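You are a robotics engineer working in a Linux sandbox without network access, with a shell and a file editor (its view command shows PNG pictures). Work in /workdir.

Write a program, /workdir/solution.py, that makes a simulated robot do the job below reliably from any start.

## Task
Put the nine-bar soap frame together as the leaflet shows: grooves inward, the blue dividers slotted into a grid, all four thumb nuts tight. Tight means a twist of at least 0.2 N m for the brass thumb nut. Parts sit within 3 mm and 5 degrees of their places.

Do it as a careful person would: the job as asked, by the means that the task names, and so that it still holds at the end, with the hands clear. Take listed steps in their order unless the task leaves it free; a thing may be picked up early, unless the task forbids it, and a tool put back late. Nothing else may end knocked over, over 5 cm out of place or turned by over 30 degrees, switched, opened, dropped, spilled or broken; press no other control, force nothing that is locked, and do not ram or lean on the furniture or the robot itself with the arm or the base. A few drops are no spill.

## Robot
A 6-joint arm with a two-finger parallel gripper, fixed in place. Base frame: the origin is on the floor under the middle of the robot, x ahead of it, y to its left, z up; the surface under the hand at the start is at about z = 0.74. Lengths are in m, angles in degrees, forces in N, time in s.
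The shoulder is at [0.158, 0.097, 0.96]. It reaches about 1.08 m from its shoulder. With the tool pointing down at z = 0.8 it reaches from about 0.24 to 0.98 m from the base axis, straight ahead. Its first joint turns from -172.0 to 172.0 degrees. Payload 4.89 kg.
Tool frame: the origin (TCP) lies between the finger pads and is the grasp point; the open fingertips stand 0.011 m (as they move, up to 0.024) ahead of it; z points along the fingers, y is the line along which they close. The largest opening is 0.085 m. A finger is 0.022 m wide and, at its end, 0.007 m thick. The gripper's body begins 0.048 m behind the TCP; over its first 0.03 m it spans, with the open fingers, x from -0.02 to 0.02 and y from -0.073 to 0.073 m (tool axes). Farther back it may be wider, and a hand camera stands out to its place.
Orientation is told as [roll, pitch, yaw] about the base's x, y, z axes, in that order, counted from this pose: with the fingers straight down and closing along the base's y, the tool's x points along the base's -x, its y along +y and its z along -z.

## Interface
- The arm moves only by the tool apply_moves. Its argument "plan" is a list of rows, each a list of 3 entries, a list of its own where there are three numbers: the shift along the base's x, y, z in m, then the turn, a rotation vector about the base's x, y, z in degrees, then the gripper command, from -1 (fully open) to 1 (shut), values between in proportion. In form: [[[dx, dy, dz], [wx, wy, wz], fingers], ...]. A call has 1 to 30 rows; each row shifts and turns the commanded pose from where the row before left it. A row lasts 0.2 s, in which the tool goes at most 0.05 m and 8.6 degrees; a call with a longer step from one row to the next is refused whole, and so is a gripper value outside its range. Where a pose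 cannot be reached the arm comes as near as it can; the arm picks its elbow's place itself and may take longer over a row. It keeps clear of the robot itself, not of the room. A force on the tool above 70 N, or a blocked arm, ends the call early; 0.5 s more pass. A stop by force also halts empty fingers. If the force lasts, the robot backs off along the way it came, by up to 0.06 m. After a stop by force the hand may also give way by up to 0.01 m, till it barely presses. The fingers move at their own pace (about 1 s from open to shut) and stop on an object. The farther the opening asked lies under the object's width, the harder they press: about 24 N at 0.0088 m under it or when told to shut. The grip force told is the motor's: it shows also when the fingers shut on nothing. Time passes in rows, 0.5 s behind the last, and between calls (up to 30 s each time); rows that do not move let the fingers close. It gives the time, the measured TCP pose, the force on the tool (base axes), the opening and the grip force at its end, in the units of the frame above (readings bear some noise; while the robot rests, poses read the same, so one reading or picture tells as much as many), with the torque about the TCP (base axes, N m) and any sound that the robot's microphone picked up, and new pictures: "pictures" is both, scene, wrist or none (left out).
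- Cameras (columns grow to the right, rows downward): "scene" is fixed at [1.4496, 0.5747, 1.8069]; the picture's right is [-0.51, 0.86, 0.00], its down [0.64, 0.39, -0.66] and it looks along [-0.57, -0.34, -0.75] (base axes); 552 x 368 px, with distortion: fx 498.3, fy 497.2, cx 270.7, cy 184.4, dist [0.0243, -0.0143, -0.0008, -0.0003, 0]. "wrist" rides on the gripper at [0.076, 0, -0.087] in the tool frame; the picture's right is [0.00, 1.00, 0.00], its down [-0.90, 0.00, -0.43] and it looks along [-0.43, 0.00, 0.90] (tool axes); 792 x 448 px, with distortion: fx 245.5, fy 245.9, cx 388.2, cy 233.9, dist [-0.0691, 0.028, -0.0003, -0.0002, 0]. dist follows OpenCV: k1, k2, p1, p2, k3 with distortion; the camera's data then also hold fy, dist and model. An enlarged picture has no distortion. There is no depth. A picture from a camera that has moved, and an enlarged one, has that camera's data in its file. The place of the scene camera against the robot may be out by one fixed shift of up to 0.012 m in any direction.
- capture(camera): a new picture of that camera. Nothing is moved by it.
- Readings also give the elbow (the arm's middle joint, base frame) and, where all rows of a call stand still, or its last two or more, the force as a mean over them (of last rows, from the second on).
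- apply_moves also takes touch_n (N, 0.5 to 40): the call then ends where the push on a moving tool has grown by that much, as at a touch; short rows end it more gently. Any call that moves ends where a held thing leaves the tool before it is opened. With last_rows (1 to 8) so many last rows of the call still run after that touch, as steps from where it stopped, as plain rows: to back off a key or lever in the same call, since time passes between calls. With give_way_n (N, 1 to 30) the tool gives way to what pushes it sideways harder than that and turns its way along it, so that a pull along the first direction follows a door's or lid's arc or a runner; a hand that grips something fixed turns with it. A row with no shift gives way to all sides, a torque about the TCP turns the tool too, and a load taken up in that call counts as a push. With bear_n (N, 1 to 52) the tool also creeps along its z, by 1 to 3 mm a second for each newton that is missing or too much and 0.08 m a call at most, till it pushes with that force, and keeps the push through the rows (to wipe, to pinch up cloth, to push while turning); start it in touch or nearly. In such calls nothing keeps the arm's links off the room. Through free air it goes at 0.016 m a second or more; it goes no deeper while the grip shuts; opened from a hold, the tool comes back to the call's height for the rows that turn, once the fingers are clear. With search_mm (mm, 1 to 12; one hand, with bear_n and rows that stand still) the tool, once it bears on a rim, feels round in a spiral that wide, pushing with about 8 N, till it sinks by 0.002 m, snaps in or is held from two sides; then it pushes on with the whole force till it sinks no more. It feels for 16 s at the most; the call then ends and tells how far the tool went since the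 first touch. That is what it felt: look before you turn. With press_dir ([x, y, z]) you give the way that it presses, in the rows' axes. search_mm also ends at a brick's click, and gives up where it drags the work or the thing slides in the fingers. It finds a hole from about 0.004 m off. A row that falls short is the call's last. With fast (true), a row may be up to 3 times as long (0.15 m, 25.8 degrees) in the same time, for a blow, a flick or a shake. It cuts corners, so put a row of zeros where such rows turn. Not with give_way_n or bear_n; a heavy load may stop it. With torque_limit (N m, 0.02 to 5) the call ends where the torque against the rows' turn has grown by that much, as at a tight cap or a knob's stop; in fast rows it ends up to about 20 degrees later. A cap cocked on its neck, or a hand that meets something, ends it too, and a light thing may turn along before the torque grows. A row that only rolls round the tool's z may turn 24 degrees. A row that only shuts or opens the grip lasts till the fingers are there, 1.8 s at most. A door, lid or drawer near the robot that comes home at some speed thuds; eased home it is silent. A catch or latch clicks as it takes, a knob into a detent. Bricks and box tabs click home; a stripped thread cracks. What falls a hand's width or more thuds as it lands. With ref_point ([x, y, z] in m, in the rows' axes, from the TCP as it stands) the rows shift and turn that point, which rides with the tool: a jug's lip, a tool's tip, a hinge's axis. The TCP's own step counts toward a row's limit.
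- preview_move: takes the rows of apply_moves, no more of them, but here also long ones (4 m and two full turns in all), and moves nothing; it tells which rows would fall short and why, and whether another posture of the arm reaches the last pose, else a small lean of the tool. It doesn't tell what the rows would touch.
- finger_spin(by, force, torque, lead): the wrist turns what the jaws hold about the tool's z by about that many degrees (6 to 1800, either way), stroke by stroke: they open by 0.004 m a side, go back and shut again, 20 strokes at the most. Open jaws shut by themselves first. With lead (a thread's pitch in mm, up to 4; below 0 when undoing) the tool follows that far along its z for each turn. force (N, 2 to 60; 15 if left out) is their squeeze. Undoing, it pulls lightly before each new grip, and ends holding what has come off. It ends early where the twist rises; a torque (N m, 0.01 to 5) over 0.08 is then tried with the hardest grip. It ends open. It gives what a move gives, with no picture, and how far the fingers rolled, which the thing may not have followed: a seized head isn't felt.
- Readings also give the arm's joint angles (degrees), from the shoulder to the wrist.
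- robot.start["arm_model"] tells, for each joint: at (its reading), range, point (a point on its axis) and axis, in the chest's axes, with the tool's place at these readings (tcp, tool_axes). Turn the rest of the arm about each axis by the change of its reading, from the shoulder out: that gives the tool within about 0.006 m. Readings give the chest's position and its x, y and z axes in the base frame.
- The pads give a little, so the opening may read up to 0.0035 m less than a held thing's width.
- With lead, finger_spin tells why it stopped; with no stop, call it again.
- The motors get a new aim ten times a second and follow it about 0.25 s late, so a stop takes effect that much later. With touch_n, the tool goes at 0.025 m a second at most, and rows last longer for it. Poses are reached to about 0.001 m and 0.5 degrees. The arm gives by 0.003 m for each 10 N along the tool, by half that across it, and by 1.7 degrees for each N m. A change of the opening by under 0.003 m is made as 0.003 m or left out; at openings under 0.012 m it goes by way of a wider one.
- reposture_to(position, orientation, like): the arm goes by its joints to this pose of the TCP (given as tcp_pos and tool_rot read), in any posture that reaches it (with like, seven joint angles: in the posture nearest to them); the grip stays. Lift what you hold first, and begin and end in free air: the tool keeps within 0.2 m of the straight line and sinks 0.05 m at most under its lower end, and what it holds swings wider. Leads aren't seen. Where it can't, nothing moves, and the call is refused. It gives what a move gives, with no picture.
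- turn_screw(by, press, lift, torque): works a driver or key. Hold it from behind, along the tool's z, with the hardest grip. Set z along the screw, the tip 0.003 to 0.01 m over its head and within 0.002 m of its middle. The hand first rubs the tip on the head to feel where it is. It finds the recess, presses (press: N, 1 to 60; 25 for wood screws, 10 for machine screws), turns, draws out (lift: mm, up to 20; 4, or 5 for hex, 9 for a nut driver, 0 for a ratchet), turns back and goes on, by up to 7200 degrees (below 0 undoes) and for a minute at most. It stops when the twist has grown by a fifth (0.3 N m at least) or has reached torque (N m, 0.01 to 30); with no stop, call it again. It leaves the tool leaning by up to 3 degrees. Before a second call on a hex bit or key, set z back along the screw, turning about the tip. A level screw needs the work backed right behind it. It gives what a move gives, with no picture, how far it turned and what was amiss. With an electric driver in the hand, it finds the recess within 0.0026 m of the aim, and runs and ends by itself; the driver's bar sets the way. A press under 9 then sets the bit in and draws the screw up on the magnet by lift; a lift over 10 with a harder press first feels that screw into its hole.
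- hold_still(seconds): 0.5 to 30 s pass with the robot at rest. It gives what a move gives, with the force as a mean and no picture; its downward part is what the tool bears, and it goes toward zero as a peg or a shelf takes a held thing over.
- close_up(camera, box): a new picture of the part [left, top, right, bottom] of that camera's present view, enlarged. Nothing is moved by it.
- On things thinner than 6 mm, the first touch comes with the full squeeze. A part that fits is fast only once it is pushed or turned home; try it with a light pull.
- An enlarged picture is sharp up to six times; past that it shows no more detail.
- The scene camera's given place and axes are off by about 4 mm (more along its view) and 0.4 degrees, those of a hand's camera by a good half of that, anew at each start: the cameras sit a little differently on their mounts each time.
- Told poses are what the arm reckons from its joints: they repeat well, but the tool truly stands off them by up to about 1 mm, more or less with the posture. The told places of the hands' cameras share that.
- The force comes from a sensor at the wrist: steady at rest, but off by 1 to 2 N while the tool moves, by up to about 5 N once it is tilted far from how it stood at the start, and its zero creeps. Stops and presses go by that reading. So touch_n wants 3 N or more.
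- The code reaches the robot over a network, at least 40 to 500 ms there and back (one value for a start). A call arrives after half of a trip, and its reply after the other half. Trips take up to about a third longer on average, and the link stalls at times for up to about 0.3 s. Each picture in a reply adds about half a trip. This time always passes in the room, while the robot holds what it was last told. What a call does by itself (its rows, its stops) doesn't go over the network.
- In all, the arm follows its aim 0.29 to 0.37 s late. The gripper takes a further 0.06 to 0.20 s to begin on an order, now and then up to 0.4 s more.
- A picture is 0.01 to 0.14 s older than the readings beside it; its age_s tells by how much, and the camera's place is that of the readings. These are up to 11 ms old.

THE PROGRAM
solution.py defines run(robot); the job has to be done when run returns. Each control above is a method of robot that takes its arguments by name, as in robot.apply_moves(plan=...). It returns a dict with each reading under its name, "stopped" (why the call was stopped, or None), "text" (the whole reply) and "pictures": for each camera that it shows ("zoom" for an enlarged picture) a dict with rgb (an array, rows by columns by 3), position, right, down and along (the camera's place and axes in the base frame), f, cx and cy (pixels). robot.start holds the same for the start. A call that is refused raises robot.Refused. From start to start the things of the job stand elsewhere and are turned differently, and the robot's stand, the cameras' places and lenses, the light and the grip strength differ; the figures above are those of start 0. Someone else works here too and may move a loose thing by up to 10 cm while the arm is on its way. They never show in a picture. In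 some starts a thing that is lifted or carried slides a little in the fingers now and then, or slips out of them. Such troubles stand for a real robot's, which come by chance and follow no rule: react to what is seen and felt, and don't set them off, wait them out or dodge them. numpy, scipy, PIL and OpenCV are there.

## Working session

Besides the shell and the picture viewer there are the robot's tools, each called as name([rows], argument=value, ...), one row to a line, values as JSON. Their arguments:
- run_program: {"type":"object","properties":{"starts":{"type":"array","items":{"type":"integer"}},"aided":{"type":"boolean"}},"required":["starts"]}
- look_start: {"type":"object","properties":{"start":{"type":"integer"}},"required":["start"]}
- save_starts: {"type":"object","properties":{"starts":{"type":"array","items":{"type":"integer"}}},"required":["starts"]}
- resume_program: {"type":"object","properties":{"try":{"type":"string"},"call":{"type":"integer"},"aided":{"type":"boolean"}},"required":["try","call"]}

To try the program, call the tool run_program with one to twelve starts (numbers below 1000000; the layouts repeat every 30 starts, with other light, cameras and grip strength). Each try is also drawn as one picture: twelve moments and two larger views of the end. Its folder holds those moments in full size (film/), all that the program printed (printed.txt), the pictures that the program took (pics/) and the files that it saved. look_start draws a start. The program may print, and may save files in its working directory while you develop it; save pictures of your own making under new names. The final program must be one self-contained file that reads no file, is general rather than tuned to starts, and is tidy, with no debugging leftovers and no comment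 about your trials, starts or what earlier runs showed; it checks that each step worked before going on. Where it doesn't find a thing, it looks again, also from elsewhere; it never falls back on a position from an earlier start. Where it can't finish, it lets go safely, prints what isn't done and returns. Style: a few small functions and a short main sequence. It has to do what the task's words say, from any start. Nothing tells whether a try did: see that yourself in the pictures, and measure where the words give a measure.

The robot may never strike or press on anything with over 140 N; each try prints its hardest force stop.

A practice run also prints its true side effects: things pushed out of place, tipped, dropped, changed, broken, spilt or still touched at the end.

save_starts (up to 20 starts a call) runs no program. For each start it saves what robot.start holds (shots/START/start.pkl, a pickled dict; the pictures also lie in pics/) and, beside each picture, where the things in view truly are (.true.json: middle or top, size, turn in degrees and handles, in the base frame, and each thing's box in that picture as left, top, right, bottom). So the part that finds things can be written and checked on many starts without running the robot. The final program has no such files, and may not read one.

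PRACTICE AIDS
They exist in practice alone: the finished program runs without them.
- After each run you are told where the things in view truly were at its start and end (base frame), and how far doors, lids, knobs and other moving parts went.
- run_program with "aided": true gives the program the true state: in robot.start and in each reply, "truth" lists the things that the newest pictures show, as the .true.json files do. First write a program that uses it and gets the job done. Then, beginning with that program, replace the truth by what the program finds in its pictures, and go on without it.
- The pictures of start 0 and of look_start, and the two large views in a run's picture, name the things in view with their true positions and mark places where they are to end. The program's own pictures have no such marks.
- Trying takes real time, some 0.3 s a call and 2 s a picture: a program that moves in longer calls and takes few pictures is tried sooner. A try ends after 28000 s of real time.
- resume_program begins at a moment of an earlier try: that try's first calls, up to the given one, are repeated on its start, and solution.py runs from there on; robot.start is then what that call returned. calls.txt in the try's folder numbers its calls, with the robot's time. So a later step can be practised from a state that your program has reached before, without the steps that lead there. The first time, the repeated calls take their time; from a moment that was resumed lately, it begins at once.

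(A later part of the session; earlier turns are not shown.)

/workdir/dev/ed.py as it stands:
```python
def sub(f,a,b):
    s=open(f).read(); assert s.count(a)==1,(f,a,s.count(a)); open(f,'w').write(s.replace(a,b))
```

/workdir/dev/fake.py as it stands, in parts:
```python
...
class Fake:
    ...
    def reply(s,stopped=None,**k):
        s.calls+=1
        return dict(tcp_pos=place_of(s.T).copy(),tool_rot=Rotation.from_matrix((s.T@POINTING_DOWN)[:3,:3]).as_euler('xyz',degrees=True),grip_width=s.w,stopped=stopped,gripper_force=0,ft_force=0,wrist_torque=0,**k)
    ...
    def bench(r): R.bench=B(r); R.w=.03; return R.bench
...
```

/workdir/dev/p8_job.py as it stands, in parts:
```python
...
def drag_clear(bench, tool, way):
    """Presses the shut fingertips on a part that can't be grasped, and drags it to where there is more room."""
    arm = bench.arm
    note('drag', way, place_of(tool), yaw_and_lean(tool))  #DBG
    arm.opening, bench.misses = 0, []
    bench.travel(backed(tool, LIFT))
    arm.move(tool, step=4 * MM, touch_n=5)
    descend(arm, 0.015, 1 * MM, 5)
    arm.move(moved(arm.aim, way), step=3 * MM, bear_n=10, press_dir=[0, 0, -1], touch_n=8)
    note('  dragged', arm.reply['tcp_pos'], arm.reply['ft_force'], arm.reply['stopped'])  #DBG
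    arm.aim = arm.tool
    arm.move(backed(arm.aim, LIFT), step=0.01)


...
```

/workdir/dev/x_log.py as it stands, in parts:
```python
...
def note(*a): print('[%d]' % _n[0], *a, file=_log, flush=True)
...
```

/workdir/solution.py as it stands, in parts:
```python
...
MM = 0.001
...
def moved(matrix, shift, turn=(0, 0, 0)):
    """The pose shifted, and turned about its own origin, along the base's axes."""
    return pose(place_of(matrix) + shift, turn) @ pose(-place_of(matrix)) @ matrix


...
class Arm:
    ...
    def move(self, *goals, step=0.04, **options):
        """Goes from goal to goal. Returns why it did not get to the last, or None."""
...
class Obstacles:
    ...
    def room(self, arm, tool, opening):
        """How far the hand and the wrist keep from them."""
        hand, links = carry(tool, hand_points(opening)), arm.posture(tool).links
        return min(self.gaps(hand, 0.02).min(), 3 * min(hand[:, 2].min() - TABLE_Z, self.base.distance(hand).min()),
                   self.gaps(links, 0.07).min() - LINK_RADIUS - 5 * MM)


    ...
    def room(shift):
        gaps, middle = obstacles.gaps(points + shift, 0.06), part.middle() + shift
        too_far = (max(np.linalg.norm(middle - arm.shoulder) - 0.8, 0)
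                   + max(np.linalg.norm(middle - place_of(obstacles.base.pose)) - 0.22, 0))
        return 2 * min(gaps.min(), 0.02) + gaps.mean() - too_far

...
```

```bash
cd /workdir; ls runs | tail -8; grep -n -E "TROUBLE|STOP|found|drag|set down|stray|grooves|lifted|approach" runs/033_start66/log.txt | cut -c1-260
```

```text
031_start68
031_start69
031_start70
031_start71
033_start65
033_start66
033_start67
033_start71
14:[22] approach long wall (0, -8, 0) room 12 cost 8 1.0 [1001.5  -16.5  790. ] yaw 92.06 [-0.01 -0.07  0.  ] 0.01 w 20
16:[25] approach long wall (0, -8, 0) room 12 cost 8 0.93 [1001.5  -16.9  790. ] yaw 92.09 [ 0.04 -0.41  0.  ] 0.02 w 20
20:[27]   lifted 0.02 None [0.2, -0.4, -1.8] [0.04, 0.05, 0.0]
38:[39] set down long wall 1 [794.55   2.04 781.03] [  -0.     -0.   -160.14]
44:[45] approach long wall (0, 0, 0) room 20 cost 0 1.0 [794.1   1.9 806. ] yaw -159.95 [-0.49 -0.12  0.  ] 0.19 w 20
46:[48] approach long wall (0, 0, 0) room 20 cost 0 1.0 [794.5   2.1 806. ] yaw -159.97 [0.38 0.19 0.  ] -0.02 w 20
50:[50]   lifted 0.02 None [0.3, -0.5, -2.5] [0.07, 0.05, -0.01]
75:[68] approach long wall (0, 20, 0) room 20 cost 20 1.0 [1052.9   28.8  790. ] yaw 87.29 [-0.45  0.41  0.  ] -0.01 w 20
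77:[71] approach long wall (0, 20, 0) room 20 cost 20 1.0 [1052.8   28.9  790. ] yaw 87.31 [-0.17  0.16 -0.  ] 0.01 w 20
80:[73] STOP stopped in row 8: the held thing left the tool; the commanded pose is now the measured one [1.0479, 0.0287, 0.8464] 0.0
82:[73]   lifted 0.0 stopped in row 8: the held thing left the tool; the commanded pose is now the measured one [0.0, -0.3, 0.6] [0.02, 0.04, 0.02]
83:[73] TROUBLE the long wall is no longer in the hand
86:[85] stray long wall 1.53 (array([1.11, 0.03, 0.75]), array([-67.98,  69.33, -71.05]))
87:[91] stray long wall 1.52 (array([1.11, 0.03, 0.75]), array([69.79, 68.42, 67.98]))
88:[91] grooves 0.7814135
89:[91] found long wall [1110.19   31.64  750.  ] [69.95 68.23 68.23] 
91:[91] drag [-0.09  0.    0.  ] [1.1  0.03 0.79] (89.99999999999999, array([-40.,  -0.,   0.]))
94:[95]   dragged [1.0936, 0.0318, 0.7804] [-1.3, -1.0, 1.8] stopped in row 5: the force on the tool changed by as much as was asked; the commanded pose now lies on the row's line, as far along as the tool got
95:[96] TROUBLE the long wall lay where it could not be grasped
98:[108] stray long wall 1.56 (array([1.1 , 0.03, 0.75]), array([-67.22,  69.11, -71.45]))
99:[114] stray long wall 1.55 (array([1.1 , 0.03, 0.75]), array([-68.52,  70.41, -70.72]))
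100:[114] grooves 0.8181915
101:[114] found long wall [1104.24   31.48  750.  ] [70.09 68.01 68.01] 
103:[114] drag [-0.09  0.    0.  ] [1.1  0.03 0.79] (-149.99999999999997, array([ 0., 40.,  0.]))
105:[118]   dragged [1.0949, 0.0274, 0.7846] [0.7, -1.2, 0.4] stopped in row 4: the force on the tool changed by as much as was asked; the commanded pose now lies on the row's line, as far along as the tool got
106:[119] TROUBLE the long wall lay where it could not be grasped
109:[131] stray long wall 1.56 (array([1.1 , 0.03, 0.75]), array([-71.36, -68.8 ,  67.56]))
110:[137] stray long wall 1.53 (array([1.1 , 0.03, 0.75]), array([ 68.12, -70.8 , -70.32]))
111:[137] grooves 0.842544
112:[137] found long wall [1100.92   31.94  750.  ] [70.13 67.94 67.94] 
114:[137] drag [-0.09  0.    0.  ] [1.09 0.03 0.79] (-149.99999999999997, array([ 0., 40.,  0.]))
117:[142]   dragged [1.0936, 0.0285, 0.7845] [-0.6, -1.0, 1.0] stopped in row 3: the force on the tool changed by as much as was asked; the commanded pose now lies on the row's line, as far along as the tool got
118:[143] TROUBLE the long wall lay where it could not be grasped
121:[155] stray long wall 1.56 (array([1.1 , 0.03, 0.75]), array([-71.51, -69.08,  67.96]))
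122:[161] stray long wall 1.53 (array([1.1 , 0.03, 0.75]), array([-68.95,  70.03, -70.56]))
123:[161] grooves 0.8507213
124:[161] found long wall [1099.32   32.43  750.  ] [69.89 68.32 68.32] 
126:[161] drag [-0.09  0.    0.  ] [1.09 0.03 0.79] (-149.99999999999997, array([ 0., 40.,  0.]))
129:[166]   dragged [1.0899, 0.0287, 0.7844] [-1.7, -1.4, 1.9] stopped in row 4: the force on the tool changed by as much as was asked; the commanded pose now lies on the row's line, as far along as the tool got
130:[167] TROUBLE the long wall lay where it could not be grasped
133:[179] stray long wall 1.58 (array([1.09, 0.03, 0.75]), array([68.41, 67.55, 68.93]))
134:[185] stray long wall 1.54 (array([1.09, 0.03, 0.75]), array([-70.37, -68.29,  68.74]))
135:[185] grooves 0.8416218
136:[185] found long wall [1094.76   32.96  750.  ] [69.83 68.42 68.42] 
138:[185] drag [-0.09  0.    0.  ] [1.09 0.03 0.79] (-149.99999999999997, array([ 0., 40.,  0.]))
140:[190]   dragged [1.0858, 0.0291, 0.7848] [-1.1, -1.0, 2.3] stopped in row 3: the force on the tool changed by as much as was asked; the commanded pose now lies on the row's line, as far along as the tool got
141:[191] TROUBLE the long wall lay where it could not be grasped
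```

View /workdir/runs/033_start66/film.png

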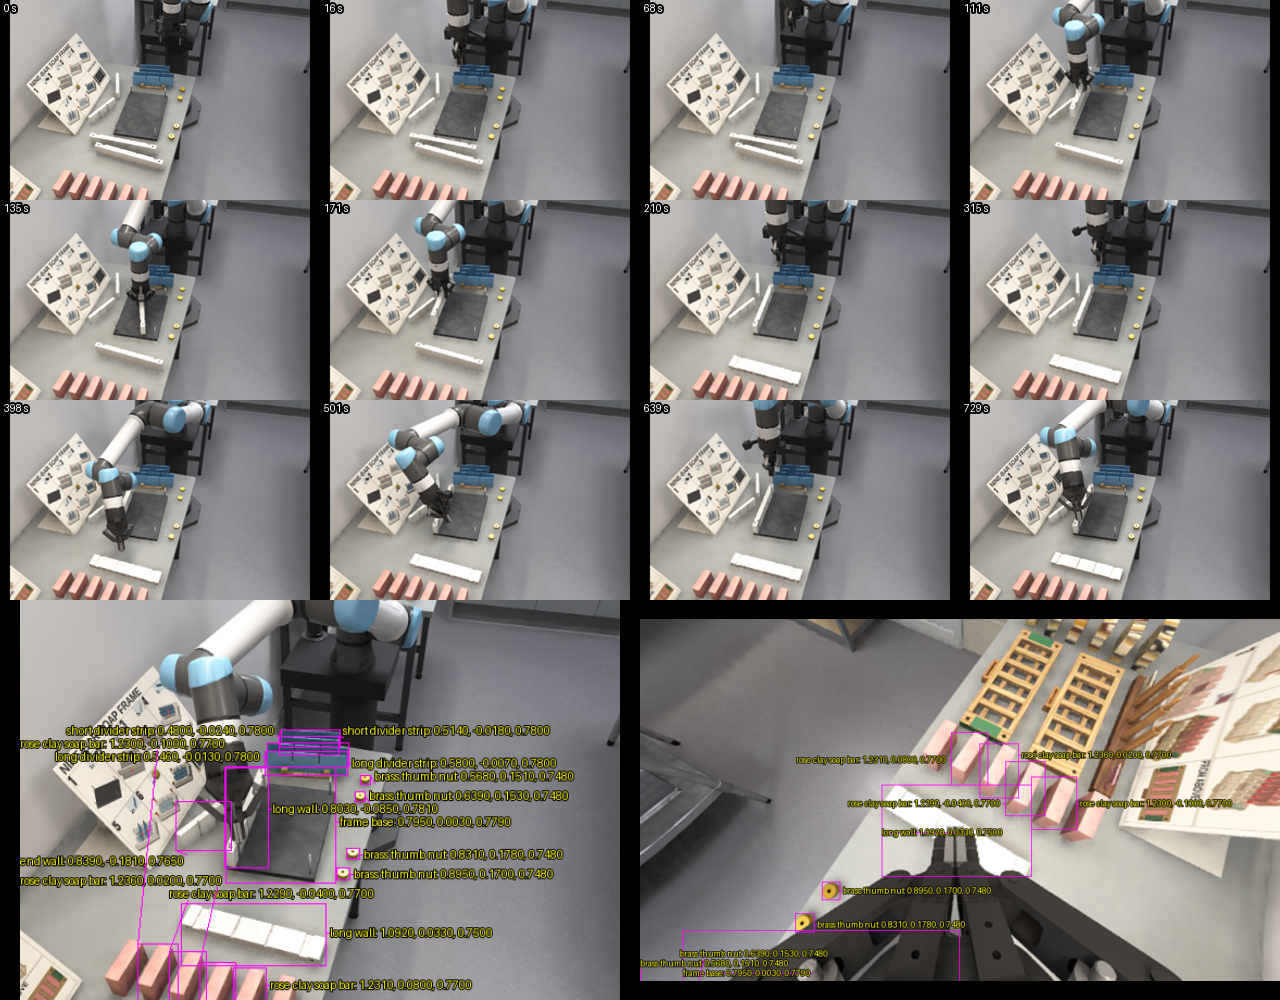

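```bash
cd /workdir; grep -h -E "dragged \[" runs/0[12]*/log.txt runs/030*/log.txt runs/031*/log.txt | cut -c1-160 | tail -30; sed -n 88,96p runs/033_start66/log.txt | cut -c1-240; grep -n -E "TROUBLE|STOP|found|drag|set down" runs/031_start66/log.txt | cut -c1-200
```

```text
[284]   dragged [0.804, 0.14, 0.7725] [-3.1, -0.3, 10.3] None
[331]   dragged [0.8383, 0.1635, 0.7714] [-3.4, 0.7, 10.9] None
[406]   dragged [0.8089, 0.1551, 0.7714] [0.6, -2.3, 9.5] None
[482]   dragged [0.8671, 0.2092, 0.7672] [-3.3, 1.0, 9.8] None
[615]   dragged [0.8651, 0.2121, 0.7673] [-2.9, 1.5, 9.8] None
[359]   dragged [0.1824, -0.6188, 0.7686] [3.0, -1.7, 9.6] None
[382]   dragged [0.1429, -0.5933, 0.7665] [3.4, -2.7, 11.1] None
[463]   dragged [0.1032, -0.5515, 0.7328] [0.2, -0.3, -0.6] None
[321]   dragged [0.5531, -0.1941, 0.7687] [1.2, 2.6, 8.6] None
[356]   dragged [0.5413, -0.2162, 0.7668] [2.4, 2.4, 10.2] None
[385]   dragged [0.5436, -0.2754, 0.7667] [-0.3, 3.6, 11.5] None
[469]   dragged [0.5774, -0.2888, 0.7667] [-0.5, 5.2, 10.5] None
[547]   dragged [0.5361, -0.2909, 0.7666] [2.2, 2.5, 8.6] None
[265]   dragged [0.5159, 0.0184, 0.7776] [-1.1, -2.1, 8.2] None
[288]   dragged [0.5053, 0.0336, 0.7666] [-2.3, -1.6, 12.5] None
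[312]   dragged [0.5108, 0.005, 0.7668] [-1.0, 3.8, 11.3] None
[335]   dragged [0.5105, 0.0246, 0.7668] [-2.3, -3.3, 11.2] None
[358]   dragged [0.4915, 0.0569, 0.7666] [2.2, -0.2, 9.6] None
[360]   dragged [0.6112, -0.0492, 0.7907] [1.1, 2.7, 10.5] None
[412]   dragged [0.6027, -0.0658, 0.79] [0.4, 1.7, 9.6] None
[242]   dragged [0.5844, 0.0235, 0.7687] [-1.7, 0.4, 6.2] None
[265]   dragged [0.5916, 0.018, 0.7665] [-1.8, 3.6, 10.9] None
[288]   dragged [0.5925, 0.0376, 0.7666] [-2.7, -4.2, 9.8] None
[312]   dragged [0.5919, 0.0172, 0.7665] [-0.2, 3.0, 10.0] None
[326]   dragged [0.423, 0.0396, 0.7683] [1.5, -1.0, 0.2] None
[107]   dragged [0.9976, 0.0023, 0.7857] [3.8, 1.3, 9.4] None
[367]   dragged [0.798, 0.0048, 0.7952] [-18.7, -7.0, 10.2] None
[391]   dragged [0.7852, 0.086, 0.7972] [0.1, -17.9, 10.0] None
[415]   dragged [0.7919, 0.1595, 0.7951] [-2.8, -10.6, 10.6] None
[439]   dragged [0.7491, 0.2286, 0.7791] [7.4, -0.9, 7.9] None
[91] grooves 0.7814135
[91] found long wall [1110.19   31.64  750.  ] [69.95 68.23 68.23] 
[91] holder [0.92 0.92 0.92 0.24 0.67] [531.9 -15.8 748. ] yaw 99.57
[91] drag [-0.09  0.    0.  ] [1.1  0.03 0.79] (89.99999999999999, array([-40.,  -0.,   0.]))
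[94]   descend 8.0 of 15.0 stopped in row 13: [0.3, -1.4, 1.2] [0.11, 0.02, 0.13] [-0.41  5.13  6.14 -0.   -0.   -0.  ]
[95]   TRUE new long wall [1.105, 0.032, 0.75] 88.0 tilt 90 [0.74, 0.76]
[95]   dragged [1.0936, 0.0318, 0.7804] [-1.3, -1.0, 1.8] stopped in row 5: the force on the tool changed by as much as was asked; the commanded pose now lies on the row's line, as far along as the tool got
[96] TROUBLE the long wall lay where it could not be grasped
[102] frame [0.94 0.85] [-0.3   0.19  0.21 -0.01  0.   -0.01]
27:[57] STOP stopped in row 6: the held thing left the tool; the commanded pose is now the measured one [1.0502, 0.0283, 0.8319] 0.0
29:[57] TROUBLE the long wall is no longer in the hand
34:[75] found long wall [1070.23   26.7   765.  ] [-0.   -0.   86.89] 
40:[84] STOP stopped in row 9: the held thing left the tool; the commanded pose is now the measured one [1.0622, 0.0275, 0.8474] 0.0
42:[84] TROUBLE the long wall is no longer in the hand
47:[102] found long wall [1047.4    29.39  750.  ] [-70.2  -67.84  67.84] 
49:[102] drag [-0.05 -0.03  0.  ] [1.05 0.03 0.79] (-149.99999999999997, array([ 0., 20.,  0.]))
51:[107]   dragged [0.9976, 0.0023, 0.7857] [3.8, 1.3, 9.4] None
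53:[108] TROUBLE the long wall lay where it could not be grasped
58:[126] found long wall [995.87   1.04 750.  ] [ 68.31 -70.78 -70.78] 
66:[139] set down long wall 132 [794.72   2.45 901.64] [-15.39  89.05  15.39]
77:[153] set down long wall 1 [794.71   2.44 781.64] [  -0.01   -0.01 -160.39]
87:[167] set down long wall 1 [794.71   2.44 781.64] [-0.01  0.01 19.61]
267:[373] STOP stopped in row 20: it sank and bears again, or is held from two sides; the commanded pose is now the measured one [0.9179, 0.1008, 0.8368] 0.0252
330:[462] STOP stopped in row 6: the held thing left the tool; the commanded pose is now the measured one [0.5674, 0.1505, 0.796] 0.0
332:[462] TROUBLE the thumb nut is no longer in the hand
349:[480] found thumb nut [570.45 149.12 748.  ] [0. 0. 0.] grep: runs/030*/log.txt: No such file or directory
```

```bash
cd /workdir; for s in 65 67 71; do echo == $s; grep -n -E "TROUBLE|STOP|found|drag|set down|stray|grooves|moved|SHORT" runs/033_start$s/log.txt | cut -c1-200; done; cat runs/033_start66/calls.txt | sed -n 66,92p | cut -c1-200
```

```text
== 65
57:[53] set down long wall 1 [755.54 -98.09 781.  ] [  -0.01    0.01 -166.  ]
109:[95] set down end wall 1 [755.83 -97.6  781.14] [ 0.01  0.04 14.1 ]
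153:[130] set down end wall 1 [755.99 -98.02 781.36] [ 0.01  0.04 14.09]
== 67
403:[295] TROUBLE the thumb nut is no longer where it was seen
416:[307] stray nut [1.   0.87]
418:[313] stray nut [0.97 0.99]
419:[313] found thumb nut [592.87  85.36 748.  ] [ 0.  0. -0.] 
432:[325] STOP stopped in row 9: the held thing left the tool; the commanded pose is now the measured one [0.6159, 0.0464, 0.8159] 0.0
434:[325] TROUBLE the arm was stopped on its way: stopped in row 9: the held thing left the tool; the commanded pose is now the measured one
447:[337] stray nut [0.86 1.  ]
449:[343] stray nut [0.72 0.97]
450:[343] found thumb nut [636.35  48.33 748.  ] [  -0. -180.   -0.] 
506:[390] set down thumb nut 159 [474.14 200.01 756.4 ] [-46.72 -80.93 -46.72]
513:[400] stray nut [0.33 0.32]
514:[400] stray nut [0. 0.]
516:[406] stray nut [0.36 0.4 ]
517:[406] stray nut [0. 0.]
518:[406] found thumb nut [476.32 201.22 755.56] [  50.   -109.97 -121.86] 
528:[419] set down thumb nut 20 [474.14 200.01 748.  ] [ 0.  0. 60.]
== 71
155:[124] STOP stopped in row 6: the held thing left the tool; the commanded pose is now the measured one [0.5198, -0.0613, 0.8566] 0.0
157:[124] TROUBLE the long divider is no longer in the hand
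164:[136] stray long divider 1.59 (array([ 0.52, -0.08,  0.78]), array([-0.17,  0.15, 95.19]))
166:[142] stray long divider 1.98 (array([ 0.52, -0.08,  0.78]), array([-0.88, -0.92, 95.29]))
167:[142] found long divider [521.63 -75.8  781.31] [-0.88 -0.92 95.29] 
66 191.7 s apply_moves
67 197.1 s apply_moves
68 197.3 s close_up
69 198.9 s apply_moves
70 202.6 s apply_moves
71 202.8 s close_up
72 204.6 s apply_moves
73 206.6 s apply_moves
74 210.1 s apply_moves
75 210.3 s close_up
76 214.5 s apply_moves
77 214.7 s close_up
78 218.9 s apply_moves
79 219.1 s close_up
80 222.5 s apply_moves
81 222.7 s close_up
82 226.9 s apply_moves
83 227.1 s close_up
84 231.3 s apply_moves
85 231.5 s close_up
86 263.4 s apply_moves
87 263.7 s close_up
88 267.9 s apply_moves
89 268.1 s close_up
90 272.3 s apply_moves
91 272.5 s close_up
92 299.0 s apply_moves
```

```bash
cd /workdir/dev; cat ed.py; cat > /tmp/e1.py <<'EOF'
from ed import sub
sub('p8_job.py', '''    """Presses the shut fingertips on a part that can't be grasped, and drags it to where there is more room."""
    arm = bench.arm
''', '''    """Presses the shut fingertips on a part that can't be grasped, and drags it, unless it catches, into the open."""
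    arm, stretches = bench.arm, int(np.linalg.norm(way) / 0.025) + 1
''')
sub('p8_job.py', '''    arm.move(moved(arm.aim, way), step=3 * MM, bear_n=10, press_dir=[0, 0, -1], touch_n=8)
    note('  dragged', arm.reply['tcp_pos'], arm.reply['ft_force'], arm.reply['stopped'])  #DBG
''', '''    for _ in range(stretches):
        arm.move(moved(arm.aim, way / stretches), step=3 * MM, bear_n=10, press_dir=[0, 0, -1])
        note('  dragged', arm.reply['tcp_pos'], arm.reply['ft_force'], arm.reply['stopped'])  #DBG
        if np.hypot(*arm.reply["ft_force"][:2]) > 8:
            break
''')
EOF
PYTHONPATH=. python3 /tmp/e1.py; python3 build.py x_log.py; grep -n -A16 "^def drag_clear" ../solution.py; cat x_log.py; cat build.py
```

```text
def sub(f,a,b):
    s=open(f).read(); assert s.count(a)==1,(f,a,s.count(a)); open(f,'w').write(s.replace(a,b))
2017 lines
1601:def drag_clear(bench, tool, way):
1602-    """Presses the shut fingertips on a part that can't be grasped, and drags it, unless it catches, into the open."""
1603-    arm, stretches = bench.arm, int(np.linalg.norm(way) / 0.025) + 1
1604-    note('drag', way, place_of(tool), yaw_and_lean(tool))  #DBG
1605-    arm.opening, bench.misses = 0, []
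1606-    bench.travel(backed(tool, LIFT))
1607-    arm.move(tool, step=4 * MM, touch_n=5)
1608-    descend(arm, 0.015, 1 * MM, 5)
1609-    for _ in range(stretches):
1610-        arm.move(moved(arm.aim, way / stretches), step=3 * MM, bear_n=10, press_dir=[0, 0, -1])
1611-        note('  dragged', arm.reply['tcp_pos'], arm.reply['ft_force'], arm.reply['stopped'])  #DBG
1612-        if np.hypot(*arm.reply["ft_force"][:2]) > 8:
1613-            break
1614-    arm.aim = arm.tool
1615-    arm.move(backed(arm.aim, LIFT), step=0.01)
1616-
1617-
import time as _time
np.set_printoptions(precision=2, suppress=True, linewidth=200, legacy='1.25')
_log = open('log.txt', 'w'); _calls = open('replies.txt', 'w'); _n = [0]
def note(*a): print('[%d]' % _n[0], *a, file=_log, flush=True)
def show(T): return '%s yaw %.2f' % (np.round(place_of(T) * 1000, 1), yaw_of(T))
class _Logged:
    def __init__(self, robot):
        self._r = robot; self.start = robot.start; self.Refused = robot.Refused; self._last = robot.start; self._known = []; self._truth(robot.start, True)
    def _truth(self, r, quiet=False):
        th = r.get('truth')
        if not th: return
        th = th if isinstance(th, list) else th['things']; l = self._last
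        R = Rotation.from_euler('xyz', l['tool_rot'], degrees=True).as_matrix() @ np.diag([-1, 1, -1])
        for t in th:
            c = np.array(t['centre']); rel = (c - l['tcp_pos']) @ R * 1000
            if l['gripper_force'] > 5 and l['grip_width'] > .001 and np.linalg.norm(rel) < 70 and abs(rel[1]) < 4 and 'base' not in t['name']:
                note('  TRUE held', t['name'], 'top', np.round(rel - (0, 0, t['size'][2] * 500), 0), 'tilt', t['tilt'], 'tool', l['tool_rot'], 'z', t['foot_top_z'])
            elif not any(k[0] == t['name'] and np.linalg.norm(k[1] - c) < .003 for k in self._known):
                self._known.append((t['name'], c))
                if not quiet: note('  TRUE new', t['name'], t['centre'], t['yaw'], 'tilt', t['tilt'], t['foot_top_z'])
    def __getattr__(self, name):
        def call(**k):
            r = getattr(self._r, name)(**k); _n[0] += 1
            print('[%d]' % _n[0], name, {a: b for a, b in k.items() if a != 'plan'}, len(k.get('plan', ())), 'cpu %.0f' % _time.process_time(), r['text'].replace('\n', ' | '), file=_calls, flush=True)
            if 'tcp_pos' in r: self._last = r
            if r.get('stopped') and 'as much as was asked' not in r['stopped'] and name != 'finger_spin': note('STOP', r['stopped'][:160], r.get('tcp_pos'), r.get('grip_width'))
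            if 'sound' in r['text'].lower() or 'thud' in r['text']: note('SOUND', [x for x in r['text'].split('\n') if 'sound' in x.lower() or 'thud' in x])
            self._truth(r)
            return r
        return call
_run = run
def run(robot): _run(_Logged(robot))
import glob,sys,os
d=os.path.dirname(os.path.abspath(__file__))
src=''.join(open(f).read() for f in sorted(glob.glob(d+'/p[0-9]*.py'))).rstrip('\n')+'\n'
if len(sys.argv)==1: src=''.join(l for l in src.splitlines(True) if '#DBG' not in l)
for extra in sys.argv[1:]: src+='\n\n'+open(os.path.join(d,extra)).read()
compile(src,'solution.py','exec')
open(d+'/../solution.py','w').write(src); print(len(src.splitlines()),'lines')
```

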